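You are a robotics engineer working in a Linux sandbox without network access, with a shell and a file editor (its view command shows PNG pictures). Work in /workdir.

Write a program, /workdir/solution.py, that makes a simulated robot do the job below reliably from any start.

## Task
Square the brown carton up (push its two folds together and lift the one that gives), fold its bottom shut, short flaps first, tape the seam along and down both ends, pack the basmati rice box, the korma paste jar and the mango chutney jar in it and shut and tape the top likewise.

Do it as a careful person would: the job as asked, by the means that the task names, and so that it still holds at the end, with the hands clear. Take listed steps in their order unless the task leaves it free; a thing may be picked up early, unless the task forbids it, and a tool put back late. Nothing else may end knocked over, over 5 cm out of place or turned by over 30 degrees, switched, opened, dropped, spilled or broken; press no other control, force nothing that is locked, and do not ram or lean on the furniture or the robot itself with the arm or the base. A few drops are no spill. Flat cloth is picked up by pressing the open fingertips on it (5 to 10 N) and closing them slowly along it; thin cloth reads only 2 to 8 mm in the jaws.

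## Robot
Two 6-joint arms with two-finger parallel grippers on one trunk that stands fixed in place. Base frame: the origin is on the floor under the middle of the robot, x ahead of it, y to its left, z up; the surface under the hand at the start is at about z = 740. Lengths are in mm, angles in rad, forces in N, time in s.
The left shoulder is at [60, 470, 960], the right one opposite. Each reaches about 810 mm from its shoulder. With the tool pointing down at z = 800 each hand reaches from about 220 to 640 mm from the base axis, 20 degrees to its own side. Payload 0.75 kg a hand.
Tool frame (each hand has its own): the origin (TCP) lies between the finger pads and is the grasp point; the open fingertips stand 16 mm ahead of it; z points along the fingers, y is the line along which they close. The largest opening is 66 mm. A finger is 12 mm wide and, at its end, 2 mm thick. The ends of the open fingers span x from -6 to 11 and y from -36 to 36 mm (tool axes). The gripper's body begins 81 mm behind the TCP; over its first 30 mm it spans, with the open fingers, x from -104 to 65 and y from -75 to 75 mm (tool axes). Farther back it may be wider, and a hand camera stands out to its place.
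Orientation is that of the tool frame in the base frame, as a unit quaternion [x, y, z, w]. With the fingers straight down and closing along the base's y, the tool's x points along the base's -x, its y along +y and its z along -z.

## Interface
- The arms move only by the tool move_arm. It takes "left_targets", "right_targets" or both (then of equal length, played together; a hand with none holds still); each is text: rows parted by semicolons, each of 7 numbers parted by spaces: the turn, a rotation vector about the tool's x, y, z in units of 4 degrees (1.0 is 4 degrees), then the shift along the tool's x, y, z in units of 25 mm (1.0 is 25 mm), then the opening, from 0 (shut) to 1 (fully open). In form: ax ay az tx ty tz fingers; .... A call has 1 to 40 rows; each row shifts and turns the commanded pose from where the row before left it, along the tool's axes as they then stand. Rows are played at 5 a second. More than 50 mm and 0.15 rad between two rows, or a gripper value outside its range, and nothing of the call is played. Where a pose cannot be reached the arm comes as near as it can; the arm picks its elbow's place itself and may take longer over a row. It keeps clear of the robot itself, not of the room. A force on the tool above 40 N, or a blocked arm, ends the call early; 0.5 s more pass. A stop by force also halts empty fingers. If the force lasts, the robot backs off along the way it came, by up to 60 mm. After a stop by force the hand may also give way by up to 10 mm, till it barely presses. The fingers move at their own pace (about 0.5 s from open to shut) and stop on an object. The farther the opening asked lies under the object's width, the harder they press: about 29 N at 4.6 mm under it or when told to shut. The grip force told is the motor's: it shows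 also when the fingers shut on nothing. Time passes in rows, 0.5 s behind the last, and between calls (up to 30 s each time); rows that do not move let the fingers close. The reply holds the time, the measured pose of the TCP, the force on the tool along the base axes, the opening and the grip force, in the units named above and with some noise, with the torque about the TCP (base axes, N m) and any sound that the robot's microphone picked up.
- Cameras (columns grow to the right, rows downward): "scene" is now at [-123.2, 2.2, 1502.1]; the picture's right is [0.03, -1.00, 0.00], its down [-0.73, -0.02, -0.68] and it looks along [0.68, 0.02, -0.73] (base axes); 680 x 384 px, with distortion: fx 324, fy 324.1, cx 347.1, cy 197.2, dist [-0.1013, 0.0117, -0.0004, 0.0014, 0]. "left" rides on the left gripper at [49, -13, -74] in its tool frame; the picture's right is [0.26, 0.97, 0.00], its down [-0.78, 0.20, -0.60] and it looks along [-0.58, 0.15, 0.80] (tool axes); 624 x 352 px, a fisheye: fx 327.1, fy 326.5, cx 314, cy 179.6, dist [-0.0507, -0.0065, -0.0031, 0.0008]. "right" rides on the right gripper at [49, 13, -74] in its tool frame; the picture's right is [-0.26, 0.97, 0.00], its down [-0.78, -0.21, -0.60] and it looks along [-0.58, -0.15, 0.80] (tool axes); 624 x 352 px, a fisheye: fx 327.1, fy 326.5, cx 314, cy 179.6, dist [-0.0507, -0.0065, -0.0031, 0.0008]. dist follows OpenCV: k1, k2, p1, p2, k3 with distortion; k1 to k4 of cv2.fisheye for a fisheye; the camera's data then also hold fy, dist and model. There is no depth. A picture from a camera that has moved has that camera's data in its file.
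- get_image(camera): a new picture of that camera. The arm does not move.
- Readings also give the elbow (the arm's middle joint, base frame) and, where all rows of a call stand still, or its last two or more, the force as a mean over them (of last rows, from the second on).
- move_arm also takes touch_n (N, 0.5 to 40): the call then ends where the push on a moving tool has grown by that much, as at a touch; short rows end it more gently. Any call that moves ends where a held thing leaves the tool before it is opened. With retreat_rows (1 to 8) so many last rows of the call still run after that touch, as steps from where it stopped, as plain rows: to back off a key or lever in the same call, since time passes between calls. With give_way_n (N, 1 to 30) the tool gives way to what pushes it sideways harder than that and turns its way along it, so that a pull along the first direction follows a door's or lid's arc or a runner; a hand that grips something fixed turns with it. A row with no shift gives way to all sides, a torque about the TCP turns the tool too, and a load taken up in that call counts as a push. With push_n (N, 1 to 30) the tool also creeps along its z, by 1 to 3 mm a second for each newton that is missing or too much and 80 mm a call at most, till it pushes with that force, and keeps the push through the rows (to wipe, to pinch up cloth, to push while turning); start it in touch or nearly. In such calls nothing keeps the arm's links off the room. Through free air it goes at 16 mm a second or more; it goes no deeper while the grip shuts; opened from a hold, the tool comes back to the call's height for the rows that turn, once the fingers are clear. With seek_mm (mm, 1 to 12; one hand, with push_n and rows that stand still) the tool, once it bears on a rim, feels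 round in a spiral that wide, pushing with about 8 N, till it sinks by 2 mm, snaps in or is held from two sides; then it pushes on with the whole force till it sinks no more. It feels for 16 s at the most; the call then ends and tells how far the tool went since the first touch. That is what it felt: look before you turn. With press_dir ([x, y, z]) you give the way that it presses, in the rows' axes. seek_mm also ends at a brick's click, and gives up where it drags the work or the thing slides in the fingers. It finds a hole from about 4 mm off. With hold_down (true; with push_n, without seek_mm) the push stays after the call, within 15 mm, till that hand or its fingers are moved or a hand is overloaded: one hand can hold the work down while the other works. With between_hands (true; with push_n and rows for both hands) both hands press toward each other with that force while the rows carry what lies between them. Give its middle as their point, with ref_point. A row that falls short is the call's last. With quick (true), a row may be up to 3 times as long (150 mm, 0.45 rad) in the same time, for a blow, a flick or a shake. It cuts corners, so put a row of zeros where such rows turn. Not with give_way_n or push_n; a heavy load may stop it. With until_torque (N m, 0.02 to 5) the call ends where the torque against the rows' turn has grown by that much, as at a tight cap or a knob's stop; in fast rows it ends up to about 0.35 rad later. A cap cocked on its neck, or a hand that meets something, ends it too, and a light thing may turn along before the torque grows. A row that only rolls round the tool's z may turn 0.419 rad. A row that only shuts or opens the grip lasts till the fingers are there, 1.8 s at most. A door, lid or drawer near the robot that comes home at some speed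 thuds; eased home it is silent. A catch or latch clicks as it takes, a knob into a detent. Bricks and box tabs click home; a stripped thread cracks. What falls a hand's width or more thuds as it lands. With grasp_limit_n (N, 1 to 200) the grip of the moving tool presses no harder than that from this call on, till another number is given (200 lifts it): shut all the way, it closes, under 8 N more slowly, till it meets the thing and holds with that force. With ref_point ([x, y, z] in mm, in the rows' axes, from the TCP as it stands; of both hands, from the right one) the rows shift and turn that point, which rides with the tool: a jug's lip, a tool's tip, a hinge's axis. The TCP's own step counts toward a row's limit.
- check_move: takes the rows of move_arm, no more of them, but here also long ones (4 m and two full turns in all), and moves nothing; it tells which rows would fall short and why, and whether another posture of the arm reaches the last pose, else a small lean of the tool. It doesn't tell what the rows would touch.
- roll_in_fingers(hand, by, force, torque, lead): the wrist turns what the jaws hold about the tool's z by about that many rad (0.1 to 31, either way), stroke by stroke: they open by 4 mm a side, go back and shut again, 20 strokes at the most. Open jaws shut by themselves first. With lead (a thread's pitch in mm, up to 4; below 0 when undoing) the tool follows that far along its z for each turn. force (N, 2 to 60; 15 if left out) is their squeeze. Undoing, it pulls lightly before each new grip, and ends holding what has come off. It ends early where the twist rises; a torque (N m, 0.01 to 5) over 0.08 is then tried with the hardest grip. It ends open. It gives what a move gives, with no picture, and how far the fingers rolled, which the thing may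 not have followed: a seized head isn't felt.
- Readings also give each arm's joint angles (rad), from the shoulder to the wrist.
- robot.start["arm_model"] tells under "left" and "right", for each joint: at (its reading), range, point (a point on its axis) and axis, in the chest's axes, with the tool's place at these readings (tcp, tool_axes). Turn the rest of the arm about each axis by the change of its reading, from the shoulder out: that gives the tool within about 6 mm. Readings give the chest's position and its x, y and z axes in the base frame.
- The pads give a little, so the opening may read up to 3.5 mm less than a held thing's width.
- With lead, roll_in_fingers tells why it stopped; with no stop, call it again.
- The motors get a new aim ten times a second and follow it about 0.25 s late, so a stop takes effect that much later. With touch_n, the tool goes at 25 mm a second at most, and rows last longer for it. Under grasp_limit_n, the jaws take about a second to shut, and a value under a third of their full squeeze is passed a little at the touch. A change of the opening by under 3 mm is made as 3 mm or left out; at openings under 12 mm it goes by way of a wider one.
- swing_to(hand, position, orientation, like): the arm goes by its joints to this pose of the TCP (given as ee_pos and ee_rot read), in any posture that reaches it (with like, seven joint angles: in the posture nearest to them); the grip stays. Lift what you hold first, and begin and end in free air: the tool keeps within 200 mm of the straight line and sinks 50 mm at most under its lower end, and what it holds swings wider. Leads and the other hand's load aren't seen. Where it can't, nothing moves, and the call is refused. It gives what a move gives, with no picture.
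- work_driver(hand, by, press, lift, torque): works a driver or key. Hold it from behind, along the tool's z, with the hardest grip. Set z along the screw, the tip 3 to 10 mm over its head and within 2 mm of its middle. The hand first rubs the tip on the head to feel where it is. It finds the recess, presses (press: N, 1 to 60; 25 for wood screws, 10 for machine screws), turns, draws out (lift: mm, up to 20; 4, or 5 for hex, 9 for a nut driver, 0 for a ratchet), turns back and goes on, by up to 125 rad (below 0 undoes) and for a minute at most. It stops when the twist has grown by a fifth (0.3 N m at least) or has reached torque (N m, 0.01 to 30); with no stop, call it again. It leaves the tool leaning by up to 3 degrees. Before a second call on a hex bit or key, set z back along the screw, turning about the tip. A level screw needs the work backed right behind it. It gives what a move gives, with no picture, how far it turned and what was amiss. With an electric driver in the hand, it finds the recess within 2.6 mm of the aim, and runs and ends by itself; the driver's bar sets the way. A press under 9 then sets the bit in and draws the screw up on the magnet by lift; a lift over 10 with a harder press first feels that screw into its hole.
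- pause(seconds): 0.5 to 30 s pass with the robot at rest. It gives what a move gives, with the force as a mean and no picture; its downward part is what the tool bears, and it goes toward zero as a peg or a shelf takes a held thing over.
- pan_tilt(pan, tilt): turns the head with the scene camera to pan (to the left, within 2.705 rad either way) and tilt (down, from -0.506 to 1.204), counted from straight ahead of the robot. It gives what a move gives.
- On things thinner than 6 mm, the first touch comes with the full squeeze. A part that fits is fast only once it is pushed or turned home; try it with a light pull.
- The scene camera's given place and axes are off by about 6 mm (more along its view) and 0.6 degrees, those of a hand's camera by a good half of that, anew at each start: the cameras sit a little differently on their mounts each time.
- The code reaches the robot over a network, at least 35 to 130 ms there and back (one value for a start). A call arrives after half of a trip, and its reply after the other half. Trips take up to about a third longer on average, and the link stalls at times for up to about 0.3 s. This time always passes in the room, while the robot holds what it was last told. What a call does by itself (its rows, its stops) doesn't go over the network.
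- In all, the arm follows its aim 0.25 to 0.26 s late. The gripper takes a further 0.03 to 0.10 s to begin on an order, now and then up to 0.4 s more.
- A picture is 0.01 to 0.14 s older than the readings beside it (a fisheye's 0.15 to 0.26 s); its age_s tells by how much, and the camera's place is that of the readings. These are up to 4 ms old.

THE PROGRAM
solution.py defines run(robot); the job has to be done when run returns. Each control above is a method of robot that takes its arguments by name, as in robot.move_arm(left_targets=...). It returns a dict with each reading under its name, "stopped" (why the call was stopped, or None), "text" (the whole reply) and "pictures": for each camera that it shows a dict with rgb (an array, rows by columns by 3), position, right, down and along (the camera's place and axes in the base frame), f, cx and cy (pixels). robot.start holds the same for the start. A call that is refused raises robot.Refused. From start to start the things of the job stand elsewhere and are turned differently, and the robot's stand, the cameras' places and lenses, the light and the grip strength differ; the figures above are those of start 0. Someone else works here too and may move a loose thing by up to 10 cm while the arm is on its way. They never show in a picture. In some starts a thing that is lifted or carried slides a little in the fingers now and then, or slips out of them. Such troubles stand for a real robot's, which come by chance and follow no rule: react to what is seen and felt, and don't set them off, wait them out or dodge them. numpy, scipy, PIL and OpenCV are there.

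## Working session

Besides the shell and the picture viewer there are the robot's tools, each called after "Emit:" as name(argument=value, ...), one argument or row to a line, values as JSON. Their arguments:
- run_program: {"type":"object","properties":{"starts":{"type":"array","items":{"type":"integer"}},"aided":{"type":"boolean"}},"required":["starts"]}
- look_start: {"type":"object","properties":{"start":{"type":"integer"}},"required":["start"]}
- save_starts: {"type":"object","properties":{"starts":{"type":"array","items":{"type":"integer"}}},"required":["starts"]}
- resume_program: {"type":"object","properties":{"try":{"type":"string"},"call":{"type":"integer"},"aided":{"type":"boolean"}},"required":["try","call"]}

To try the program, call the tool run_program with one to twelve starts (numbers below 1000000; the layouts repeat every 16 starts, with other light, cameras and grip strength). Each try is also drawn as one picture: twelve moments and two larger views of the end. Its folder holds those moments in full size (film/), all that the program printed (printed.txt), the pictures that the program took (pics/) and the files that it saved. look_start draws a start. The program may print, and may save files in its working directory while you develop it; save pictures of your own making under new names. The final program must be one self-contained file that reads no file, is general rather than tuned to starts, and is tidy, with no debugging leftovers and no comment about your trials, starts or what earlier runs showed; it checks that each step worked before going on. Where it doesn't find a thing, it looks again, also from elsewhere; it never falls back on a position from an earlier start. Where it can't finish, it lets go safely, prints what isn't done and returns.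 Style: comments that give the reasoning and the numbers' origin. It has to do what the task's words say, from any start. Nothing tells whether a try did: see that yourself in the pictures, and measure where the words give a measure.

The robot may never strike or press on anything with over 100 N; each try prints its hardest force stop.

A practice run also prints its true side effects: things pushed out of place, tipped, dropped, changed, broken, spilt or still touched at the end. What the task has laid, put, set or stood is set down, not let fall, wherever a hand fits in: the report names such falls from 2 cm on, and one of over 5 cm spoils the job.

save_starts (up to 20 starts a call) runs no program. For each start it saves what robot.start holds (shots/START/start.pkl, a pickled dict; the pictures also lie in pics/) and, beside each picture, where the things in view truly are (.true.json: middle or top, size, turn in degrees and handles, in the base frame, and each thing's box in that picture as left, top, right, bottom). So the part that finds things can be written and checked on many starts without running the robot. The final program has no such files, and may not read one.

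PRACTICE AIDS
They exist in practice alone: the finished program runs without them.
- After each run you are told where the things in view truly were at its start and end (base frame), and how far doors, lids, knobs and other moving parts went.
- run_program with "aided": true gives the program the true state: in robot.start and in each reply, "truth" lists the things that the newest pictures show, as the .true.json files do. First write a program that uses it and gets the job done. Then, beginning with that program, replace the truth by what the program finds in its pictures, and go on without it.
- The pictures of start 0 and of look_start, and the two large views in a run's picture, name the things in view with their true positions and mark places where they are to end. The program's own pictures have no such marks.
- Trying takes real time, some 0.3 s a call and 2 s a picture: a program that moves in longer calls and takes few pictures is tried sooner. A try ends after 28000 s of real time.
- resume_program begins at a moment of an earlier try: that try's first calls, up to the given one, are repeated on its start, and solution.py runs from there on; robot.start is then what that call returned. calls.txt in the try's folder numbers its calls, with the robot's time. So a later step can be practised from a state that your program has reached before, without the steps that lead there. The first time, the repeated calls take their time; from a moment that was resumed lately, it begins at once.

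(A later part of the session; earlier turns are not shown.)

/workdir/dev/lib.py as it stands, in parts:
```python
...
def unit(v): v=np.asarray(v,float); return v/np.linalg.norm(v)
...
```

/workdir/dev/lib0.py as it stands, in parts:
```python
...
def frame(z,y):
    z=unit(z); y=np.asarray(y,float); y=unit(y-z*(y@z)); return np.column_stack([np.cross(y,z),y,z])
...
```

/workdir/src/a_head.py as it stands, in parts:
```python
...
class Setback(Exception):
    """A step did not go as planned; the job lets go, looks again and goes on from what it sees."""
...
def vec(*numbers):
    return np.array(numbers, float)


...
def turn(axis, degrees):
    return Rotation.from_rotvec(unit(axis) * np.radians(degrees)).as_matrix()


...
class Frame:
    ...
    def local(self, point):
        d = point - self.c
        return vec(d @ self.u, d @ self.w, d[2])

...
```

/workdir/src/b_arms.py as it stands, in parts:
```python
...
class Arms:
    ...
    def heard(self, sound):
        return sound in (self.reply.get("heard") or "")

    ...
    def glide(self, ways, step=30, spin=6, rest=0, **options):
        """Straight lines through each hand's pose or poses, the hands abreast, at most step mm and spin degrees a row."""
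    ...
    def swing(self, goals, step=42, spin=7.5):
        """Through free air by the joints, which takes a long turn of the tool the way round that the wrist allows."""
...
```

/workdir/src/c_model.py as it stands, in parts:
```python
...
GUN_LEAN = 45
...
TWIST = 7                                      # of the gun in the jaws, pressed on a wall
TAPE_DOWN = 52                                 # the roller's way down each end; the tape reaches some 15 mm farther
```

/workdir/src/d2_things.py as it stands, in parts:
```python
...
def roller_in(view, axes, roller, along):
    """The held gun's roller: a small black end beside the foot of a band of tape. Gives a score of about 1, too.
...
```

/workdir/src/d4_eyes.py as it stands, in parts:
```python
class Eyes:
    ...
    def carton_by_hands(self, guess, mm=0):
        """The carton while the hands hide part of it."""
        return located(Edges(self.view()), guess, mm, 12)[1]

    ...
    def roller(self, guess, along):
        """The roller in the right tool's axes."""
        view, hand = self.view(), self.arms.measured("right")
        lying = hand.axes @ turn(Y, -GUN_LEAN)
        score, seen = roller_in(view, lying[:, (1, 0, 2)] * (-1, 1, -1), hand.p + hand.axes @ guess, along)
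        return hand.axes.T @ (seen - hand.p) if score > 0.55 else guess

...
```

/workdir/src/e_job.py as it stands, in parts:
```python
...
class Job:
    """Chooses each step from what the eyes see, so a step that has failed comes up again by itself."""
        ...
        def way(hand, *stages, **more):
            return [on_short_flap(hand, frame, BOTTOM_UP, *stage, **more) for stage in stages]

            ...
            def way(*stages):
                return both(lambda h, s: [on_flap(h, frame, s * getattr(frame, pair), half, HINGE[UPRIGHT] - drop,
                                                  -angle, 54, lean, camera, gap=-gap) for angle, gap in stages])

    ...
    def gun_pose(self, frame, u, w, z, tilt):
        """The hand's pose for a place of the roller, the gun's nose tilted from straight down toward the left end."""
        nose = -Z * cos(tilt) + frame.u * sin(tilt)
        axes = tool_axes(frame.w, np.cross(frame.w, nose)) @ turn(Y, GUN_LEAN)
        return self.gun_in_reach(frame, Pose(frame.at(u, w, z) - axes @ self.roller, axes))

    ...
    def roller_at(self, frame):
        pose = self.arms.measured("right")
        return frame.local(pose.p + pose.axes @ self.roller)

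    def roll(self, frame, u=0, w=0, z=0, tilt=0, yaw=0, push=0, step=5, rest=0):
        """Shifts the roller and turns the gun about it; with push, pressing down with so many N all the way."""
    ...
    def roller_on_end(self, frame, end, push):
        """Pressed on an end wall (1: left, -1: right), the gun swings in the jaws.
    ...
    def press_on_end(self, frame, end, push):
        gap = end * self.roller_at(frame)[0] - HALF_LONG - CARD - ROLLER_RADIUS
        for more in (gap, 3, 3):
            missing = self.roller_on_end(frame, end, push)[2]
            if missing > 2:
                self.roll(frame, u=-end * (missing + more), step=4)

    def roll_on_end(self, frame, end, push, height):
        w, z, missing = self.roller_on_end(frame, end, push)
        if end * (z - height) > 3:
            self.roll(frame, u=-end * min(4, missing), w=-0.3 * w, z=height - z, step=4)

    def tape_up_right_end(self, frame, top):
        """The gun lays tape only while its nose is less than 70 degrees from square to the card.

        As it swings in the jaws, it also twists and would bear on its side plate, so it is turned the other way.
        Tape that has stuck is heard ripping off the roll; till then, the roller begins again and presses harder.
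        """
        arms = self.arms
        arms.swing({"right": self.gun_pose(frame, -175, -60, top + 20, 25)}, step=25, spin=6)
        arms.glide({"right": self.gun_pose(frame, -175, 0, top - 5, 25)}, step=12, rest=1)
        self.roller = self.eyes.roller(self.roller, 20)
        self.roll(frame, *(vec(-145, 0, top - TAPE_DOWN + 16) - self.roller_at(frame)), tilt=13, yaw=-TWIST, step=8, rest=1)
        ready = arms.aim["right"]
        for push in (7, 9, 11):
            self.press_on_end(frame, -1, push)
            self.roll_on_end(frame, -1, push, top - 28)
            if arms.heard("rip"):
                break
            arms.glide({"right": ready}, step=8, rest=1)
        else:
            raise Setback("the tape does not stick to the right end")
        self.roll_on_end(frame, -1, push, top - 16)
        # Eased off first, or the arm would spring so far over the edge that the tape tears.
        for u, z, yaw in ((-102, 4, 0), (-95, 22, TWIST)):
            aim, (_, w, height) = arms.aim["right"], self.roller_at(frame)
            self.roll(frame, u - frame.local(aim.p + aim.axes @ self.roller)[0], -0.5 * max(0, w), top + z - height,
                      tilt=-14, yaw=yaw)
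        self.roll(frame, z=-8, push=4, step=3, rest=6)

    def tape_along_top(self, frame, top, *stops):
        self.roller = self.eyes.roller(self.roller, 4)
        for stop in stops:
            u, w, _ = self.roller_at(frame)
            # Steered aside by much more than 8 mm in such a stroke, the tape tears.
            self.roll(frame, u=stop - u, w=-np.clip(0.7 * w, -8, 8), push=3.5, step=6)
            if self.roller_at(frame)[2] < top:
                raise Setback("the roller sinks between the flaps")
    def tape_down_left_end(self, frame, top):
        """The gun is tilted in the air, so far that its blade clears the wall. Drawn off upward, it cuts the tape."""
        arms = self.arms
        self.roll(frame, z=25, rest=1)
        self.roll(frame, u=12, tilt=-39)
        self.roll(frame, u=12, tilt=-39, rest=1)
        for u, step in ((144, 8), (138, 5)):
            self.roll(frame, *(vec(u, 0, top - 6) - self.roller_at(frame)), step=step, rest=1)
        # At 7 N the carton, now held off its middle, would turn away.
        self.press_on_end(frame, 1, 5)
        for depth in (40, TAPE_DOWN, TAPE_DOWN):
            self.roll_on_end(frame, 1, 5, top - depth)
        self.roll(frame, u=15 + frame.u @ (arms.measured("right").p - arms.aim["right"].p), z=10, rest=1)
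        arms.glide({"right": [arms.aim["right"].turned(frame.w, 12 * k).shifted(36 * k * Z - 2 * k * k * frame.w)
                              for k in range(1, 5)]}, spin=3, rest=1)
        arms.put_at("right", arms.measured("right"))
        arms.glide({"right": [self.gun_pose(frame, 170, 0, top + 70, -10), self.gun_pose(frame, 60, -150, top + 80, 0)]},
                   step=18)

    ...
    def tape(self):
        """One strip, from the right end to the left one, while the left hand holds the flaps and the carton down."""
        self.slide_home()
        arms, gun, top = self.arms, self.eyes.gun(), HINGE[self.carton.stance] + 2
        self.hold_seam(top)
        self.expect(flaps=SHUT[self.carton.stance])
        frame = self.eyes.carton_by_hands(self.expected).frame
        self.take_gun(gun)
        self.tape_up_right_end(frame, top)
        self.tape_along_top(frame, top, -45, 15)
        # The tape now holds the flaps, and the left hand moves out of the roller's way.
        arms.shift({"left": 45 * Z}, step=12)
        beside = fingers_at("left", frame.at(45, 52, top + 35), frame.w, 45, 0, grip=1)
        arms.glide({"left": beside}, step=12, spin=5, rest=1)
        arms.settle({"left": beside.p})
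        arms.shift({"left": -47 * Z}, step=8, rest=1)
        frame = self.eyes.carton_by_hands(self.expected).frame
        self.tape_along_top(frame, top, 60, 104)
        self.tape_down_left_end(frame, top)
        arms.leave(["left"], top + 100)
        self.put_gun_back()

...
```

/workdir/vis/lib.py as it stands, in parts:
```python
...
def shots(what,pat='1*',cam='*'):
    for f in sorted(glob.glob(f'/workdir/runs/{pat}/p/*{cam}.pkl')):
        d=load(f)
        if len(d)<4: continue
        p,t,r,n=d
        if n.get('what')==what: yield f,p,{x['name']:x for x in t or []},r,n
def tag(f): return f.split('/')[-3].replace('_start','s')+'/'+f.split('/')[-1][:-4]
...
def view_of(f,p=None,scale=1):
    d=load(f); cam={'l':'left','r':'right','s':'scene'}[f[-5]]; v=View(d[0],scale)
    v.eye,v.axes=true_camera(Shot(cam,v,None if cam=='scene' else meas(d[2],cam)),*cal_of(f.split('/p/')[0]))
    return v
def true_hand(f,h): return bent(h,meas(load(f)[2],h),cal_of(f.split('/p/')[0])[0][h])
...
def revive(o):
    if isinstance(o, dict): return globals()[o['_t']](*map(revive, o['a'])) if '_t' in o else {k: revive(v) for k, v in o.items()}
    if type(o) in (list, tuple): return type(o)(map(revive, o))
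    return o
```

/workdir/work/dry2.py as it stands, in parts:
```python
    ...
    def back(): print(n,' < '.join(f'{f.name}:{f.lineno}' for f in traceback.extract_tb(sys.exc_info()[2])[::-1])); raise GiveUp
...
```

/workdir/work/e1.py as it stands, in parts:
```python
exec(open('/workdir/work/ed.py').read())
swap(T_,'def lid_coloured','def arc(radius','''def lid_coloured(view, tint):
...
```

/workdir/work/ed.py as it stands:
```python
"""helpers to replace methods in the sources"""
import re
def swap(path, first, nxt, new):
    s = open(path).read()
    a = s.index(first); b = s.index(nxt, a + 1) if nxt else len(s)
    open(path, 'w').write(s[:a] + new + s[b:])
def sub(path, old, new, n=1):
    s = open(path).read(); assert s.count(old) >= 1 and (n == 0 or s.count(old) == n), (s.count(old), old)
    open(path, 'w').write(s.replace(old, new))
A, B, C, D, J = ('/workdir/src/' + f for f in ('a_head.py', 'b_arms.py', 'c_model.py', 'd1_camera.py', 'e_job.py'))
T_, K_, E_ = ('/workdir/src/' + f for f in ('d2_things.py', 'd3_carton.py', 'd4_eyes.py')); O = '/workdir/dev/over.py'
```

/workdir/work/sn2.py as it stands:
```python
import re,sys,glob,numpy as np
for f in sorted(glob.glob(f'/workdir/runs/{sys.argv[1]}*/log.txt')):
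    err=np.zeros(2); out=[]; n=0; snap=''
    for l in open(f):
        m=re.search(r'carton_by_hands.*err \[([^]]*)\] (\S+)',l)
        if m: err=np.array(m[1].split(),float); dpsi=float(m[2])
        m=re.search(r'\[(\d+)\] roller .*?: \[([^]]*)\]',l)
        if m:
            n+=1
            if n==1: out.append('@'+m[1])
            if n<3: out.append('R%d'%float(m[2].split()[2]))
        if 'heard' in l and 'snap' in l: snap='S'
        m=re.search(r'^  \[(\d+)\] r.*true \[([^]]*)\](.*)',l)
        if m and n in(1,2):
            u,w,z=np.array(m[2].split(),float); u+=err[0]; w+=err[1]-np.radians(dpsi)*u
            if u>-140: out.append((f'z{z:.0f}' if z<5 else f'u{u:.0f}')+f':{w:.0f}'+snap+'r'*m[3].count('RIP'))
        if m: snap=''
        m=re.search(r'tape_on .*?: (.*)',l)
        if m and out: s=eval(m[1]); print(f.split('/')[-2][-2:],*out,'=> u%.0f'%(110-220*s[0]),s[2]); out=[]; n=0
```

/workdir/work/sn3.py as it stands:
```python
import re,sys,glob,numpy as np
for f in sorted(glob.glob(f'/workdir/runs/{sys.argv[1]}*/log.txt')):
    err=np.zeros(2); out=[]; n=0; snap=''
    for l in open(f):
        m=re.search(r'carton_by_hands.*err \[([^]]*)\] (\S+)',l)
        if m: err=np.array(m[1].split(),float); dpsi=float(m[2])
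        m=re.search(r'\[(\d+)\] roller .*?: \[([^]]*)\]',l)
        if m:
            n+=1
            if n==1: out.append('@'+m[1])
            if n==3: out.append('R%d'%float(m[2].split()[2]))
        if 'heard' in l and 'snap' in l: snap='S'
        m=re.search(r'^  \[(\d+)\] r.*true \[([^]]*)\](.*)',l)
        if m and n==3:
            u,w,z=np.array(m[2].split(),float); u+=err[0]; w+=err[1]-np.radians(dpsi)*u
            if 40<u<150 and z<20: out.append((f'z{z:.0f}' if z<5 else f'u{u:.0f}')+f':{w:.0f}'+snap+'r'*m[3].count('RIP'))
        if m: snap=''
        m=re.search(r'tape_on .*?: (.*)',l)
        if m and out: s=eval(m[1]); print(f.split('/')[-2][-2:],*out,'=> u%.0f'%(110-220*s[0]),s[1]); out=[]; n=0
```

```bash
cd /workdir; python3 - <<'E'
exec(open('/workdir/work/ed.py').read())
sub(J,'''        for more in (gap, 3, 3):
            missing = self.roller_on_end(frame, end, push)[2]
            if missing > 2:
                self.roll(frame, u=-end * (missing + more), step=4)
''','''        for more in (gap, 3, 3):
            missing = self.roller_on_end(frame, end, push)[2]
            if missing > 2:
                # At the right end the arm gives at 27 degrees to the push, which would slide the roller off the seam.
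                self.roll(frame, u=-end * (missing + more), w=0.5 * missing if end < 0 else 0, step=4)
''')
sub(J,'''            self.roll(frame, u - frame.local(aim.p + aim.axes @ self.roller)[0], -0.5 * max(0, w), top + z - height,
                      tilt=-14, yaw=yaw)
        self.roll(frame, z=-8, push=4, step=3, rest=6)

    def tape_along_top(self, frame, top, *stops):
        self.roller = self.eyes.roller(self.roller, 4)
        for stop in stops:
            u, w, _ = self.roller_at(frame)
            # Steered aside by much more than 8 mm in such a stroke, the tape tears.
            self.roll(frame, u=stop - u, w=-np.clip(0.7 * w, -8, 8), push=3.5, step=6)
''','''            self.roll(frame, *((u, -2) - frame.local(aim.p + aim.axes @ self.roller)[:2]), top + z - height, tilt=-14, yaw=yaw)
        self.roller = self.eyes.roller(self.roller, 4)
        # Pressing down shifts the roller by 5 mm toward the back.
        miss = -5 - self.roller_at(frame)[1]
        if abs(miss) > 4:
            self.roll(frame, w=miss, rest=1)
        self.roll(frame, z=-8, push=4, step=3, rest=6)

    def tape_along_top(self, frame, top, *stops):
        self.roller = self.eyes.roller(self.roller, 4)
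        for stop in stops:
            u, w, _ = self.roller_at(frame)
            self.roll(frame, u=stop - u, w=np.clip(0.7 * (2 - w), -12, 12), push=3.5, step=6)
''')
sub(J,'''aim, (_, w, height) = arms.aim["right"], self.roller_at(frame)''','''aim, height = arms.aim["right"], self.roller_at(frame)[2]''')
sub(J,'''self.roll(frame, *(vec(u, 0, top - 6) - self.roller_at(frame)), step=step, rest=1)''','''self.roll(frame, *(vec(u, 4, top - 6) - self.roller_at(frame)), step=step, rest=1)''')
E
grep "^== .* tape" runs/136_start{43,63,67}/log.txt | cut -c1-60; cat dev/over.py | sed -n '150,170p'
```

```text
runs/136_start43/log.txt:== 9 tape @179 t=377 real 436
runs/136_start43/log.txt:== 20 tape @410 t=900 real 940
runs/136_start63/log.txt:== 11 tape @211 t=429 real 491
runs/136_start63/log.txt:== 21 tape @432 t=937 real 1005
runs/136_start67/log.txt:== 8 tape @148 t=331 real 409
runs/136_start67/log.txt:== 18 tape @362 t=824 real 898
        print('== done @', N[0], f'real {time.time() - T0:.0f}')
    except Enough: print('== enough @', N[0])
    except Exception as x:
        print(f'!! END [{N[0]}] {x!r} :: {where()}')
        try: NOTE['what'] = 'film'; job.arms.call('get_image', camera='scene')
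        except Exception: pass
    sys.stdout = old
T0 = time.time()
```

```bash
cd /workdir; cat > work/once.py <<'E'

_count2 = Job.count; DONE = [0]
def count2(s, name):
    if name != 'setback':
        DONE[0] += 1
        if DONE[0] > 2: raise Enough
    return _count2(s, name)
Job.count = count2
E
./bld from=136_start64@418,136_start58@439,136_start44@394,136_start57@434,136_start58@151,136_start63@211 x=work/once.py
```

```text
(no output)
```

Emit:
resume_program(
  try="136_start64",
  call=418,
  aided=true,
)

```text
start 64: the program ran to its end; ended at 1073 s after 68 calls; force stops 0; side effects: none; picture: runs/137_start64/film.png
truly, at the start (base frame, mm): basmati rice box middle [599.0, 146.0, 773.0], turned 169.0 degrees; brown carton inside top [360.0, -138.0, 818.0], turned -99.0 degrees; korma paste jar middle [384.0, 104.0, 773.0], turned -155.0 degrees; mango chutney jar middle [480.0, 38.0, 773.0], turned 110.0 degrees; brown carton back wall middle [380.0, -293.0, 751.0], turned to 178.0 degrees (shut 90.0, open 0.0); brown carton back top flap middle [468.0, -308.0, 751.0], turned to 0.0 degrees (shut 90.0, open 0.0); brown carton back bottom flap middle [293.0, -279.0, 751.0], turned to 0.0 degrees (shut 90.0, open 0.0); lid middle [384.0, 104.0, 802.0], turned -155.0 degrees; brown carton left wall middle [410.0, -111.0, 748.0], turned to 2.0 degrees (shut 90.0, open 0.0); brown carton front top flap middle [492.0, -160.0, 742.0], turned to 0.0 degrees (shut 90.0, open 0.0); brown carton front bottom flap middle [317.0, -131.0, 742.0], turned to 0.0 degrees (shut 90.0, open 0.0); brown carton left top flap middle [494.0, -125.0, 748.0], turned to 0.0 degrees (shut 90.0, open 0.0); brown carton left bottom flap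 middle [326.0, -97.0, 748.0], turned to 0.0 degrees (shut 90.0, open 0.0); lid middle [480.0, 38.0, 802.0], turned 110.0 degrees; carton leaflet middle [699.0, -169.0, 873.0], turned -84.0 degrees; red tape gun middle [438.0, -523.0, 769.0], turned 1.0 degrees
truly, at the end (base frame, mm): brown carton middle [387.0, 17.0, 792.0], turned -31.0 degrees; wooden bead middle [380.0, 480.0, 752.0], turned 90.0 degrees; wooden bead middle [380.0, 418.0, 752.0], turned 90.0 degrees; wooden bead middle [380.0, 356.0, 752.0], turned 90.0 degrees; wooden bead middle [442.0, 449.0, 752.0], turned 90.0 degrees; red tape gun middle [446.0, -520.0, 769.0], turned 2.0 degrees; wooden bead middle [442.0, 387.0, 752.0], turned 90.0 degrees; gold star middle [445.0, 295.0, 777.0], turned -90.0 degrees; red candle middle [532.0, 458.0, 773.0], turned 90.0 degrees; white candle middle [532.0, 413.0, 773.0], turned 90.0 degrees; white candle middle [532.0, 368.0, 773.0], turned 90.0 degrees; red tree stand middle [485.0, 660.0, 855.0], turned -90.0 degrees; red candle middle [532.0, 323.0, 773.0], turned 90.0 degrees; red candle middle [577.0, 458.0, 773.0], turned 90.0 degrees; red candle middle [577.0, 413.0, 773.0], turned 90.0 degrees; candle holder middle [555.0, 390.0, 748.0], turned -90.0 degrees
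truly, parts that move: brown carton back wall turns from 90 (shut) to 0 (open) degrees: 178 at the start, 45 to 178 on the way, 91.9 at the end; brown carton back top flap turns from 90 (shut) to 0 (open) degrees: 0 at the start, -76.8 to 90.4 on the way, 53.3 at the end; brown carton back bottom flap turns from 90 (shut) to 0 (open) degrees: 0 at the start, -3 to 90.3 on the way, 90 at the end; brown carton left wall turns from 90 (shut) to 0 (open) degrees: 2 at the start, 2 to 135 on the way, 88.1 at the end; brown carton front top flap turns from 90 (shut) to 0 (open) degrees: 0 at the start, -75.5 to 90.3 on the way, 52.8 at the end; brown carton front bottom flap turns from 90 (shut) to 0 (open) degrees: 0 at the start, -5.2 to 90.3 on the way, 90 at the end; brown carton left top flap turns from 90 (shut) to 0 (open) degrees: 0 at the start, -73.8 to 109.5 on the way, 88.5 at the end; brown carton left bottom flap turns from 90 (shut) to 0 (open) degrees: 0 at the start, 0 to 149.6 on the way, 89.7 at the end
```

Emit:
resume_program(
  try="136_start44",
  call=394,
  aided=true,
)

```text
start 44: the program ran to its end; ended at 1047 s after 88 calls; force stops 0; side effects: none; picture: runs/138_start44/film.png
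truly, at the start (base frame, mm): brown carton middle [445.0, -205.0, 742.0], turned -90.0 degrees; basmati rice box middle [308.0, 101.0, 773.0], turned 82.0 degrees; brown carton inside top [400.0, -205.0, 818.0], turned -90.0 degrees; korma paste jar middle [505.0, 160.0, 773.0], turned 33.0 degrees; mango chutney jar middle [455.0, 0.0, 773.0], turned -84.0 degrees; brown carton left bottom flap middle [360.0, -170.0, 748.0], turned to 0.0 degrees (shut 90.0, open 0.0); brown carton front bottom flap middle [356.0, -205.0, 742.0], turned to 0.0 degrees (shut 90.0, open 0.0); brown carton left wall middle [445.0, -170.0, 748.0], turned to 2.0 degrees (shut 90.0, open 0.0); brown carton back bottom flap middle [356.0, -355.0, 751.0], turned to 0.0 degrees (shut 90.0, open 0.0); lid middle [455.0, 0.0, 802.0], turned -84.0 degrees; brown carton back wall middle [445.0, -355.0, 751.0], turned to 178.0 degrees (shut 90.0, open 0.0); brown carton left top flap middle [530.0, -170.0, 748.0], turned to 0.0 degrees (shut 90.0, open 0.0); brown carton front top flap middle [534.0, -205.0, 742.0], turned to 0.0 degrees (shut 90.0, open 0.0); lid middle [505.0, 160.0, 802.0], turned 33.0 degrees; brown carton back top flap middle [534.0, -355.0, 751.0], turned to 0.0 degrees (shut 90.0, open 0.0); gold star middle [445.0, 245.0, 777.0], turned -90.0 degrees
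truly, at the end (base frame, mm): brown carton middle [392.0, 14.0, 792.0], turned -31.0 degrees; wooden bead middle [380.0, 430.0, 752.0], turned 90.0 degrees; wooden bead middle [380.0, 368.0, 752.0], turned 90.0 degrees; wooden bead middle [442.0, 399.0, 752.0], turned 90.0 degrees; wooden bead middle [380.0, 306.0, 752.0], turned 90.0 degrees; wooden bead middle [442.0, 337.0, 752.0], turned 90.0 degrees; red candle middle [532.0, 408.0, 773.0], turned 90.0 degrees; red tape gun middle [465.0, -631.0, 769.0], turned 15.0 degrees; red tree stand middle [485.0, 610.0, 855.0], turned -90.0 degrees; white candle middle [532.0, 363.0, 773.0], turned 90.0 degrees; gold star middle [445.0, 245.0, 777.0], turned -90.0 degrees; white candle middle [532.0, 318.0, 773.0], turned 90.0 degrees; red candle middle [577.0, 408.0, 773.0], turned 90.0 degrees; red candle middle [577.0, 363.0, 773.0], turned 90.0 degrees; red candle middle [532.0, 273.0, 773.0], turned 90.0 degrees; candle holder middle [555.0, 340.0, 748.0], turned -90.0 degrees
truly, parts that move: brown carton left bottom flap turns from 90 (shut) to 0 (open) degrees: 0 at the start, 0 to 149.6 on the way, 89.7 at the end; brown carton front bottom flap turns from 90 (shut) to 0 (open) degrees: 0 at the start, -2.7 to 90.3 on the way, 90 at the end; brown carton left wall turns from 90 (shut) to 0 (open) degrees: 2 at the start, 2 to 135 on the way, 87.4 at the end; brown carton back bottom flap turns from 90 (shut) to 0 (open) degrees: 0 at the start, -2.7 to 90.3 on the way, 90 at the end; brown carton back wall turns from 90 (shut) to 0 (open) degrees: 178 at the start, 45 to 178 on the way, 92.6 at the end; brown carton left top flap turns from 90 (shut) to 0 (open) degrees: 0 at the start, -75 to 110.9 on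 the way, 90 at the end; brown carton front top flap turns from 90 (shut) to 0 (open) degrees: 0 at the start, -73.3 to 90.3 on the way, 90.3 at the end; brown carton back top flap turns from 90 (shut) to 0 (open) degrees: 0 at the start, -76 to 90.4 on the way, 90.2 at the end
```

```bash
cd /workdir; for r in 137 138; do python3 work/sn2.py $r; python3 work/sn3.py $r; done; ./tl 137_start64 4 22
```

```text
64 @450 R14 z-52:4Srr z-55:7 z-35:9 z-55:11 z-57:15 z-33:15 z-56:16 z-61:20 z-65:23 z-35:17 => u110 0
64 @450 => u110 0
44 @427 R9 z-50:6r z-54:8 z-39:4Sr z-16:4rr u-101:-10r u-93:-10 R8 u-92:-8 u-90:-2 => u-110 68
44 @427 R6 => u-110 68
 [443] gun_under_hand 0.4s: [462.1 -524.9] 2 err [16.1 -1.9] 0
 [448] e[-2 -2 -14] F[-13 -1 -6] w21.8 | est [-172 -69 8] true [-164 -71 14]
 [449] e[-2 -2 -16] F[-16 -4 -5] w21.8 | est [-172 -10 -20] true [-165 -11 -14]
 [450] roller 0.1s: [185.5 35. 14. ] at [-172.4 -8.4 827.6] true [-165.4 -11. 833.5]
 [451] e[-2 -2 -11] F[0 -1 1] w21.8 | est [-148 -2 -34] true [-141 -7 -29]
 >>[452] heard: rip, snap, rip
 [452] e[12 -25 -28] F[20 -1 -8] w21.8 | est [-124 2 -53] true [-122 1 -52] RIP RIP
 [453] e[14 -28 -28] F[20 0 -8] w21.8 | est [-122 3 -54] true [-121 4 -55]
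 [454] e[12 -24 -34] F[9 -1 -12] w22.1 | est [-118 3 -30] true [-122 6 -35]
 [455] e[-4 -2 -15] F[-14 -2 -3] w21.8 | est [-144 -2 -36] true [-144 2 -36]
 [456] e[13 -27 -28] F[21 0 -8] w21.8 | est [-123 5 -53] true [-123 8 -55]
 [457] e[18 -35 -26] F[21 -2 -7] w22.1 | est [-120 8 -53] true [-122 12 -57]
 [458] e[17 -31 -32] F[10 -1 -11] w22.4 | est [-117 6 -29] true [-121 12 -33]
 [459] e[-4 -2 -16] F[-15 -2 -3] w21.8 | est [-143 -3 -36] true [-143 1 -39]
 [460] e[16 -31 -28] F[21 -1 -7] w21.8 | est [-122 8 -54] true [-122 13 -56]
 [461] e[22 -37 -26] F[21 -2 -8] w22.4 | est [-117 14 -54] true [-121 17 -61]
 [462] e[25 -39 -26] F[22 -3 -7] w22.8 | est [-114 16 -56] true [-122 20 -65]
 [463] e[22 -35 -32] F[12 -2 -12] w23.1 | est [-113 10 -26] true [-121 14 -35]
 [464] e[-4 -2 -17] F[-14 -2 -3] w21.8 | est [-144 -3 -37] true [-141 1 -39]
```

```bash
cd /workdir; cat vis/lib.py; ls vis; sed -n 1,40p src/d2_things.py; cat src/d1_camera.py
```

```text
import glob,pickle,sys,os,time
for f in sorted(glob.glob('/workdir/src/[a-d]*.py')): exec(compile(open(f).read(),f,'exec'))
np.set_printoptions(precision=1,suppress=True,linewidth=200)
def load(f): return pickle.load(open(f,'rb'))
def shots(what,pat='1*',cam='*'):
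    for f in sorted(glob.glob(f'/workdir/runs/{pat}/p/*{cam}.pkl')):
        d=load(f)
        if len(d)<4: continue
        p,t,r,n=d
        if n.get('what')==what: yield f,p,{x['name']:x for x in t or []},r,n
def tag(f): return f.split('/')[-3].replace('_start','s')+'/'+f.split('/')[-1][:-4]
def meas(r,h): return Pose(vec(*r[h+'_ee_pos']),Rotation.from_quat(r[h+'_ee_rot']).as_matrix())
def grid(ims,cols,out='/workdir/work/a.png'):
    h=max(a.shape[0] for a in ims); w=max(a.shape[1] for a in ims); rows=-(-len(ims)//cols); M=np.zeros((h*rows,w*cols,3),np.uint8)
    for i,a in enumerate(ims):
        a=np.clip(a,0,255); a=a if a.ndim==3 else np.dstack([a]*3)
        M[i//cols*h:i//cols*h+a.shape[0],i%cols*w:i%cols*w+a.shape[1]]=a
    cv2.imwrite(out,M[...,::-1])
def label(a,t):
    a=np.ascontiguousarray(np.clip(a,0,255).astype(np.uint8)); cv2.putText(a,t,(2,11),0,.4,(0,255,255),1); return a
def first_truth(run,name):
    for f in sorted(glob.glob(f'{run}/p/*.pkl')):
        for x in load(f)[1] or []:
            if x['name']==name: return x
from functools import lru_cache
@lru_cache(None)
def cal_of(run):
    S=sorted(glob.glob(f'{run}/state/*.pkl'),key=lambda s:-int(os.path.basename(s)[:-4]))
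    s=load(S[0]) if S else {}
    if 'cal' in s: return s['cal']
    return {h:np.zeros(6) for h in HANDS},{**{h:np.zeros(6) for h in HANDS},'scene':np.r_[0,0,0,np.degrees(Rotation.from_matrix(s.get('mend',np.eye(3))).as_rotvec())]}
def view_of(f,p=None,scale=1):
    d=load(f); cam={'l':'left','r':'right','s':'scene'}[f[-5]]; v=View(d[0],scale)
    v.eye,v.axes=true_camera(Shot(cam,v,None if cam=='scene' else meas(d[2],cam)),*cal_of(f.split('/p/')[0]))
    return v
def true_hand(f,h): return bent(h,meas(load(f)[2],h),cal_of(f.split('/p/')[0])[0][h])
def draw(v,c,img=None,col=(0,255,0),k=3):
    P,T,W=outline(c,v.eye,6); f=c.frame; px=v.pixels(f.c+P[:,:1]*f.u+P[:,1:2]*f.w+P[:,2:]*Z)
    if img is None: img=cv2.resize(np.uint8(v.rgb),None,fx=k,fy=k,interpolation=cv2.INTER_CUBIC)
    for x,y in np.int32((px+.5)*k): cv2.circle(img,(x,y),1,col,-1)
    return img,px.mean(0)*k
def crop(img,c,w=400,h=330): return cv2.getRectSubPix(img,(w,h),(float(c[0]),float(c[1])))
def revive(o):
    if isinstance(o, dict): return globals()[o['_t']](*map(revive, o['a'])) if '_t' in o else {k: revive(v) for k, v in o.items()}
    if type(o) in (list, tuple): return type(o)(map(revive, o))
    return o
cal0.py
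cal1.py
cal2.py
cal3.py
cal4.py
cal5.py
cal6.py
cal7.py
cal8.py
cal9.py
edge1.py
ev.py
far.py
ff.py
hd.py
hd2.py
lib.py
park.py
r1.py
r2.py
r3.py
r4.py
rice.py
rice2.py
rol10.py
rol9.py
seam.py
t1.py
t2.py
t3.py
t4.py
t5.py
t6.py
t7.py
t8.py
t9.py
tint.py


# Colours as log(red / green) and log(green / blue), which shade leaves alone. Taken against the
# table's, they hardly depend on the light either. Each is given by its middle and its spread.
GOLD = ((0.15, 0.55), (0.17, 0.33))
CHUTNEY = ((0.45, 0.22), (0.2, 0.27))
BLUE = ((-0.45, -0.95), (0.5, 0.5))
COOL = ((-0.4, -0.8), (0.6, 0.66))
RED = ((0.9, -0.05), (0.5, 0.3))
ORANGE = ((0.33, 0.6), (0.2, 0.35))


def tints(view):
    """Each pixel's colour against the table's, which is the commonest one in the picture's brighter part."""
    red, green, blue = np.moveaxis(np.log(blurred(view.rgb, 0.6) + 10), -1, 0)
    tint = np.dstack([red - green, green - blue])
    near = bright = tint[red >= np.percentile(red, 60)]
    for _ in range(3):
        misses = (abs(bright - np.median(near, 0)) / (0.1, 0.15)).max(-1)
        near = bright[misses <= max(1, misses.min())]
    return tint - np.median(near, 0)


def coloured(tint, colour):
    """1 where a picture has the colour, fading to 0 beyond the colour's spread."""
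    middle, spread = colour
    return np.float32(np.clip(0.5 + 2 * (1 - np.linalg.norm((tint - middle) / spread, axis=-1)), 0, 1))


def lid_coloured(view, tint):
    """A lid is gold, but for patches that mirror a lamp: those are nearly white, and much brighter than the table."""
    gold, green = coloured(tint, GOLD), view.rgb[..., 1]
    glare = np.clip((green - np.maximum(205, 1.25 * blurred(green, 20))) / 15, 0, 1)
    return np.maximum(gold, np.minimum(glare, 4 * blurred(gold, 4)))


def arc(radius, z, start=0, end=360, count=24, middle=(0, 0)):
    """Points (u, w, z) round a circle, counted from the direction w."""
    angles = start + (np.arange(count) + 0.5) * (end - start) / count
    return np.column_stack([middle[0] + radius * sin(angles), middle[1] + radius * cos(angles), np.full(count, z)])

# ------------------------------------------------------------------------------------------------
# Pictures
# ------------------------------------------------------------------------------------------------

class View:
    """A picture with its camera's geometry."""

    def __init__(self, picture, scale=1):
        self.rgb = cv2.resize(np.float32(picture["rgb"]), None, fx=scale, fy=scale, interpolation=cv2.INTER_AREA)
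        self.eye = vec(*picture["position"])
        a, _, b = np.linalg.svd(np.column_stack([picture["right"], picture["down"], picture["along"]]))
        self.axes = a @ b
        self.focal = scale * vec(picture["f"], picture["fy"])
        self.middle = scale * (vec(picture["cx"], picture["cy"]) + 0.5) - 0.5
        self.dist, self.fisheye = vec(*picture["dist"]), picture["model"] == "fisheye"

    def pixels(self, points):
        x, y, z = np.moveaxis((points - self.eye) @ self.axes, -1, 0)
        k = self.dist
        if self.fisheye:
            r = np.hypot(x, y) + 1e-9
            t = np.arctan2(r, z)
            scale = t * np.polyval([*k[::-1], 1], t * t) / r
            return np.stack([x * scale, y * scale], -1) * self.focal + self.middle
        x, y = x / z, y / z
        r2 = x * x + y * y
        scale = 1 + r2 * (k[0] + r2 * (k[1] + r2 * k[4]))
        return np.stack([x * scale + 2 * k[2] * x * y + k[3] * (r2 + 2 * x * x),
                         y * scale + k[2] * (r2 + 2 * y * y) + 2 * k[3] * x * y], -1) * self.focal + self.middle

    def rays(self, pixels):
        matrix = np.vstack([np.column_stack([np.diag(self.focal), self.middle]), Z])
        undistort = cv2.fisheye.undistortPoints if self.fisheye else cv2.undistortPoints
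        flat = undistort(np.asarray(pixels, float).reshape(-1, 1, 2), matrix, self.dist).reshape(np.shape(pixels))
        return np.concatenate([flat, np.ones_like(flat[..., :1])], -1) @ self.axes.T

    def onto(self, points, origin, normal):
        """The points, moved along their lines of sight into a plane."""
        rays = points - self.eye
        return self.eye + rays * ((origin - self.eye) @ normal / (rays @ normal))[..., None]

    def sample(self, image, points):
        """An image of the picture's size, read off where the points appear; 0 outside it."""
        return read_off(image, self.pixels(points))


def read_off(image, pixels):
    flat = np.float32(pixels).reshape(-1, 2)
    rows = np.pad(flat, ((0, -len(flat) % 1024), (0, 0))).reshape(-1, 1024, 2)
    values = cv2.remap(np.float32(image), rows, None, cv2.INTER_LINEAR).reshape(-1, *image.shape[2:])
    return values[:len(flat)].reshape(*pixels.shape[:-1], *image.shape[2:])


def blurred(image, sigma):
    return cv2.GaussianBlur(np.float32(image), (0, 0), sigma)


class Edges:
    """A picture's edges as a field of doubled angles, which tells an edge's direction but not its sign or strength."""

    def __init__(self, view):
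        self.view = view
        red, green, blue = np.moveaxis(np.log(blurred(view.rgb, 0.7) + 10), -1, 0)
        # Card differs from pine more in hue than in brightness, so hue counts more.
        channels = np.dstack([(red + green + blue) / 3, 2 * (red - green), 1.5 * (green - blue)])
        dx, dy = (cv2.Sobel(channels, cv2.CV_32F, *order, scale=1 / 8) for order in ((1, 0), (0, 1)))
        field = np.dstack([(dx * dx - dy * dy).sum(-1), (2 * dx * dy).sum(-1)])
        field /= (dx * dx + dy * dy).sum(-1, keepdims=True) + 0.025 ** 2
        # The robot is dark and grey, and what it hides neither speaks for a fit nor against it.
        robot = ndimage.binary_opening((red - blue < 0.4) & (red < np.percentile(red, 80) - 0.6), np.ones((3, 3)))
        free = np.float32(~ndimage.binary_dilation(robot, iterations=2))[..., None]
        field = (field - blurred(field, 8)) * free
        self.fine, self.coarse = (np.dstack([blurred(field, sigma) * gain, free]) for sigma, gain in ((0.6, 1), (2, 1.8)))

    def support(self, points, tangents, field):
        """For each point of an outline, how well the picture shows an edge there: about 0.5 if so, -0.12 if not."""
        pixels = self.view.pixels(points)
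        x, y = np.moveaxis(self.view.pixels(points + tangents) - pixels, -1, 0)
        a, b, free = np.moveaxis(read_off(field, pixels), -1, 0)
        return (a * (y * y - x * x) - b * 2 * x * y) / (x * x + y * y + 1e-3) - 0.12 * free
```

```bash
cd /workdir; cat vis/rol10.py; sed -n 40,56p src/d2_things.py; grep -n "def climb" -A22 src/a_head.py;  grep -n "def lattice" -A6 src/a_head.py
```

```text
exec(open('/workdir/vis/lib.py').read())
G=turn(Y,-GUN_LEAN); k=0
for f,p,t,r,n in shots('roller','130*'):
    a=revive(n['args']); v=view_of(f); h=true_hand(f,'right'); ly=h.axes@G; ax=ly[:,(1,0,2)]*(-1,1,-1)
    if h.p[0]<150: continue
    out=[]
    for g in ((186,35,8),(176,42,12),(196,30,8))[:7-2*len(a)]:
        exp=h.p+ly@vec(*g); sc,seen=roller_in(v,ax,exp,20 if len(a)==2 else 4); out.append((sc,ly.T@(v.onto(seen,h.p+ly@vec(186,35,8),ly[:,1])-h.p)))
    sp=np.ptp([q[0] for s,q in out]); k+=1
    if sp>4 or out[0][0]<0.6: print(tag(f),len(a),*[f'{s:.2f} {q.round()}' for s,q in out])
print(k)
    return np.column_stack([middle[0] + radius * sin(angles), middle[1] + radius * cos(angles), np.full(count, z)])


def patch(us, ws, zs):
    return np.stack(np.meshgrid(us, ws, zs), -1).reshape(-1, 3)


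def turned(points, places):
    """Points or directions (u, w, z) in the axes of each of some places, which are rows of x, y, psi and rise."""
    c, s, zero = cos(places[:, 2]), sin(places[:, 2]), np.zeros(len(places))
    return np.float32(points) @ np.float32([[-s, c, zero], [c, s, zero], [zero, zero, zero + 1]]).transpose(2, 0, 1)


def placed(points, places):
    return turned(points, places) + np.float32(places[:, None, (0, 1, 3)])
```

```bash
cd /workdir; sed -n 56,100p src/d2_things.py; cat > vis/rol11.py <<'E'
exec(open('/workdir/vis/lib.py').read())
G=turn(Y,-GUN_LEAN)
def true_roller(g, axes):
    C = vec(*g['centre']); e = unit(C - g['handles'][0]); up = -(axes @ G)[:, 2]
    gz = unit(up - e * (e @ up)); gx = turn(gz, -10.36) @ e
    return C + 138 * gx - 55 * np.cross(gz, gx)
D=[]
for f,p,t,r,n in shots('roller','13[016]*'):
    if 'red tape gun' not in t: continue
    a=revive(n['args']); v=view_of(f); h=true_hand(f,'right')
    if h.p[0]<150 or len(a)!=2 or not np.isscalar(a[1]): continue
    D.append(dict(f=f,v=v,h=h,guess=a[0],along=a[1],true=h.axes.T@(true_roller(t['red tape gun'],h.axes)-h.p)))
pickle.dump([{**d,'v':vars(d['v']),'h':tuple(d['h'])} for d in D],open('/tmp/rol.pkl','wb'))
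from collections import defaultdict
R=defaultdict(list)
for d in D:
    h=d['h']; ly=h.axes@G; ax=ly[:,(1,0,2)]*(-1,1,-1)
    sc,seen=roller_in(d['v'],ax,h.p+h.axes@d['guess'],d['along']); q=ly.T@(seen-h.p); tq=G.T@d['true']
    R[tag(d['f']).split('/')[0]].append(f'{sc*10:.0f}:{q[2]-tq[2]:+.0f}')
for k,x in R.items(): print(k,*x[:21])
E
python3 vis/rol11.py
```

```text
def shows(view, image, points, places):
    """For each place, the mean of an image over the points."""
    return view.sample(image, placed(points, places)).mean(-1)


def lattice(middle, halves, counts):
    axes = [np.linspace(-half, half, 2 * count + 1) if half else [0] for half, count in zip(halves, counts)]
    return np.stack(np.meshgrid(*axes), -1).reshape(-1, len(halves)) + middle


def climb(score, options, halves, rounds=4):
    """The best of some rows of numbers, made better on ever finer lattices; gives its score, too."""
    for k in range(rounds + 1):
        scores = score(options)
        best = options[scores.argmax()]
        options = lattice(best, np.array(halves) / 2 ** k, [2] * len(best))
    return scores.max(), best


def jar_in(view, name, last=None):
    """A gold lid on a body of the jar's colour, with something else around it. Gives a score of up to 1, too.

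    Where the jar was last seen or put, a poorer likeness will do.
    """
    tint = tints(view)
    gold, chutney, shiny = coloured(tint, GOLD), coloured(tint, CHUTNEY), lid_coloured(view, tint)
    body, either = (gold - chutney if name == KORMA else chutney - gold / 2), np.maximum(gold, chutney)
    lid = np.vstack([arc(19, GOOD_TOP, count=12), arc(10, GOOD_TOP, count=6)])
    front = np.vstack([arc(JAR_RADIUS, TABLE + z, 110, 250, 7) for z in (28, 40)])
    beside = np.vstack([arc(30, GOOD_TOP, -90, 90, 10), patch((-34, 34), 0, TABLE + vec(20, 32, 44))])

    def score(spots):
        away = np.degrees(np.arctan2(*(spots - view.eye[:2]).T[::-1]))
        places = np.column_stack([spots, away, 0 * away])
        known = np.linalg.norm(spots - last.p[:2], axis=1) < 25 if last else 0
        return (0.55 * shows(view, shiny, lid, places) + 0.45 * shows(view, body, front, places)
                - 0.6 * shows(view, either, beside, places) + 0.22 * known)

    spots = lattice((480, 200), (300, 480), (60, 96))
    spots = spots[view.sample(blurred(shiny, 3), np.insert(spots, 2, GOOD_TOP, 1)) > 0.3]
    if not len(spots):
        return 0, None
    fit, spot = climb(score, spots, (4, 4), 2)
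    return fit, Good(level(spot), 0)
131s47 11:+4 11:+5 11:+7
131s48 10:+2 11:+3 9:+3 8:+3 7:+3 8:+4
131s49 8:+3 10:+3 10:+7 7:+4 8:+2 9:+4
131s51 11:+8 11:+8 11:+8 11:+9 11:+9 9:+7 11:+10 10:+10 8:+11 12:+10 10:+7 8:+8 10:+11 10:+9 11:+9
131s52 8:+5 9:+4 9:+6 6:+6 7:+4 8:+2
131s54 8:+4 11:+3 10:+2 8:+4 6:+2 6:+4
131s55 9:+2 10:+1 10:+4 8:+1 8:+1 7:+2
131s56 10:+3 10:+3 9:+5 8:+5 8:+5 8:+3
136s43 11:-2 11:-3 10:+0 9:-2 10:-1 8:-1
136s44 6:+4 8:+2 7:+3 6:+4 7:+3 6:+2
136s50 7:+4 10:+4 9:+3 7:+7 9:+3 8:+2
136s53 7:+13 9:+12 8:+9 7:+11 7:+11 6:+10 8:+11 7:+9 4:+11
136s57 6:-2 8:-1 7:+0 6:-0 8:-3 8:+1 5:-1 4:-2 5:-3 6:-1 4:+0 4:-0
136s58 9:+2 10:+3 8:+4 7:+4 10:+3 7:+5 8:+3 7:+2 8:+4 8:+1 8:+2 5:+3 7:+1 7:+2 4:+5 7:+0 8:+4 5:+3 8:+3 7:+2 5:+3
136s61 8:+4 9:+2 9:+4 8:+4 9:+2 9:+5
136s62 10:+1 11:+2 10:+1
136s63 11:+4 12:+2 10:+3 11:+5 12:+4 10:+4
136s64 11:+3 12:+3 10:+4 12:+2 8:+5 9:+5 11:+3 8:+3 6:+3 11:+4 8:+4 6:+5 10:+4 9:+3 6:+5 11:+3 8:+3 6:+5 10:+3 8:+4 6:+4
136s67 11:+9 11:+9 11:+7 9:+13 10:+10 11:+8
136s68 10:+3 11:+4 9:+7 7:+6 9:+5 9:+5
```

```bash
cd /workdir; python3 - <<'E'
exec(open('/workdir/work/ed.py').read())
sub(J,'''                # At the right end the arm gives at 27 degrees to the push, which would slide the roller off the seam.
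                self.roll(frame, u=-end * (missing + more), w=0.5 * missing if end < 0 else 0, step=4)
''','''                self.roll(frame, u=-end * (missing + more), step=4)
''')
sub(E_,'if score > 0.55 else guess','if score > 0.3 else guess')
swap(J,'    def tape_up_right_end','    def tape_along_top','''    def tape_up_right_end(self, frame, top):
        """The gun lays tape only while its nose is less than 70 degrees from square to the card.

        As it swings in the jaws, it also twists and would bear on its side plate, so it is turned the other way.
        Tape that has stuck is heard ripping off the roll; till then, the roller begins again and presses harder.
        """
        arms = self.arms
        arms.swing({"right": self.gun_pose(frame, -175, -60, top + 20, 25)}, step=25, spin=6)
        for push in (7, 9, 11):
            arms.glide({"right": self.gun_pose(frame, -175, 0, top - 5, 25)}, step=12, rest=1)
            self.roller = self.eyes.roller(self.roller, 20)
            self.roll(frame, *(vec(-145, 2, top - TAPE_DOWN + 16) - self.roller_at(frame)), tilt=13, yaw=-TWIST, step=8, rest=1)
            self.press_on_end(frame, -1, push)
            if any([self.roll_on_end(frame, -1, push, top - depth) for depth in (28, 16)]):
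                break
        else:
            raise Setback("the tape does not stick to the right end")
        # Eased off first, or the arm would spring so far over the edge that the tape leaves a gap.
        for u, z, yaw in ((-102, 4, 0), (-95, 22, TWIST)):
            aim, (_, w, height) = arms.aim["right"], self.roller_at(frame)
            self.roll(frame, u - frame.local(aim.p + aim.axes @ self.roller)[0], -0.5 * max(0, w), top + z - height,
                      tilt=-14, yaw=yaw)
        # Tape spans the seam only if laid within 12 mm of it, and pressing down shifts the roller by 5 mm.
        self.roller = self.eyes.roller(self.roller, 4)
        miss = -4 - self.roller_at(frame)[1]
        if abs(miss) > 5:
            self.roll(frame, w=miss, rest=1)
        self.roll(frame, z=-8, push=4, step=3, rest=6)

''')
sub(J,'''    def tape_along_top(self, frame, top, *stops):
        self.roller = self.eyes.roller(self.roller, 4)
''','''    def tape_along_top(self, frame, top, *stops):
''')
sub(J,'''        frame = self.eyes.carton_by_hands(self.expected).frame
        self.tape_along_top(frame, top, 60, 104)''','''        frame = self.eyes.carton_by_hands(self.expected).frame
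        self.roller = self.eyes.roller(self.roller, 4)
        self.tape_along_top(frame, top, 60, 104)''')
swap(J,'    def roll_on_end','    def tape_up_right_end','''    def roll_on_end(self, frame, end, push, height):
        """Rolls on to that height; tells whether tape was heard coming off the roll."""
        w, z, missing = self.roller_on_end(frame, end, push)
        if end * (z - height) <= 3:
            return False
        self.roll(frame, u=-end * min(4, missing), w=-0.3 * w, z=height - z, step=4)
        return self.arms.heard("rip")

''')
E
./bld from=136_start64@418,136_start58@439,136_start44@394,136_start57@434,136_start58@151,136_start63@211 x=work/once.py
```

```text
(no output)
```

Emit:
resume_program(
  try="136_start64",
  call=418,
  aided=true,
)

```text
start 64: the program ran to its end; ended at 1117 s after 86 calls; force stops 0; side effects: none; picture: runs/139_start64/film.png
truly, at the start (base frame, mm): basmati rice box middle [599.0, 146.0, 773.0], turned 169.0 degrees; brown carton inside top [360.0, -138.0, 818.0], turned -99.0 degrees; korma paste jar middle [384.0, 104.0, 773.0], turned -155.0 degrees; mango chutney jar middle [480.0, 38.0, 773.0], turned 110.0 degrees; brown carton back wall middle [380.0, -293.0, 751.0], turned to 178.0 degrees (shut 90.0, open 0.0); brown carton back top flap middle [468.0, -308.0, 751.0], turned to 0.0 degrees (shut 90.0, open 0.0); brown carton back bottom flap middle [293.0, -279.0, 751.0], turned to 0.0 degrees (shut 90.0, open 0.0); lid middle [384.0, 104.0, 802.0], turned -155.0 degrees; brown carton left wall middle [410.0, -111.0, 748.0], turned to 2.0 degrees (shut 90.0, open 0.0); brown carton front top flap middle [492.0, -160.0, 742.0], turned to 0.0 degrees (shut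 90.0, open 0.0); brown carton front bottom flap middle [317.0, -131.0, 742.0], turned to 0.0 degrees (shut 90.0, open 0.0); brown carton left top flap middle [494.0, -125.0, 748.0], turned to 0.0 degrees (shut 90.0, open 0.0); brown carton left bottom flap middle [326.0, -97.0, 748.0], turned to 0.0 degrees (shut 90.0, open 0.0); lid middle [480.0, 38.0, 802.0], turned 110.0 degrees; carton leaflet middle [699.0, -169.0, 873.0], turned -84.0 degrees; red tape gun middle [438.0, -523.0, 769.0], turned 1.0 degrees
truly, at the end (base frame, mm): brown carton middle [387.0, 18.0, 792.0], turned -31.0 degrees; wooden bead middle [380.0, 480.0, 752.0], turned 90.0 degrees; wooden bead middle [380.0, 418.0, 752.0], turned 90.0 degrees; wooden bead middle [380.0, 356.0, 752.0], turned 90.0 degrees; wooden bead middle [442.0, 449.0, 752.0], turned 90.0 degrees; red tape gun middle [456.0, -521.0, 769.0], turned 2.0 degrees; wooden bead middle [442.0, 387.0, 752.0], turned 90.0 degrees; gold star middle [445.0, 295.0, 777.0], turned -90.0 degrees; red candle middle [532.0, 458.0, 773.0], turned 90.0 degrees; white candle middle [532.0, 413.0, 773.0], turned 90.0 degrees; white candle middle [532.0, 368.0, 773.0], turned 90.0 degrees; red tree stand middle [485.0, 660.0, 855.0], turned -90.0 degrees; red candle middle [532.0, 323.0, 773.0], turned 90.0 degrees; red candle middle [577.0, 458.0, 773.0], turned 90.0 degrees; red candle middle [577.0, 413.0, 773.0], turned 90.0 degrees; candle holder middle [555.0, 390.0, 748.0], turned -90.0 degrees
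truly, parts that move: brown carton back wall turns from 90 (shut) to 0 (open) degrees: 178 at the start, 91.9 to 178 on the way, 91.9 at the end; brown carton back top flap turns from 90 (shut) to 0 (open) degrees: 0 at the start, 0 to 90.3 on the way, 90.2 at the end; brown carton back bottom flap turns from 90 (shut) to 0 (open) degrees: 0 at the start, 0 to 0 on the way, 0 at the end; brown carton left wall turns from 90 (shut) to 0 (open) degrees: 2 at the start, 2 to 88.1 on the way, 88.1 at the end; brown carton front top flap turns from 90 (shut) to 0 (open) degrees: 0 at the start, 0 to 90.3 on the way, 90.3 at the end; brown carton front bottom flap turns from 90 (shut) to 0 (open) degrees: 0 at the start, 0 to 90 on the way, 90 at the end; brown carton left top flap turns from 90 (shut) to 0 (open) degrees: 0 at the start, 0 to 90 on the way, 90 at the end; brown carton left bottom flap turns from 90 (shut) to 0 (open) degrees: 0 at the start, 0 to 0 on the way, 0 at the end
```

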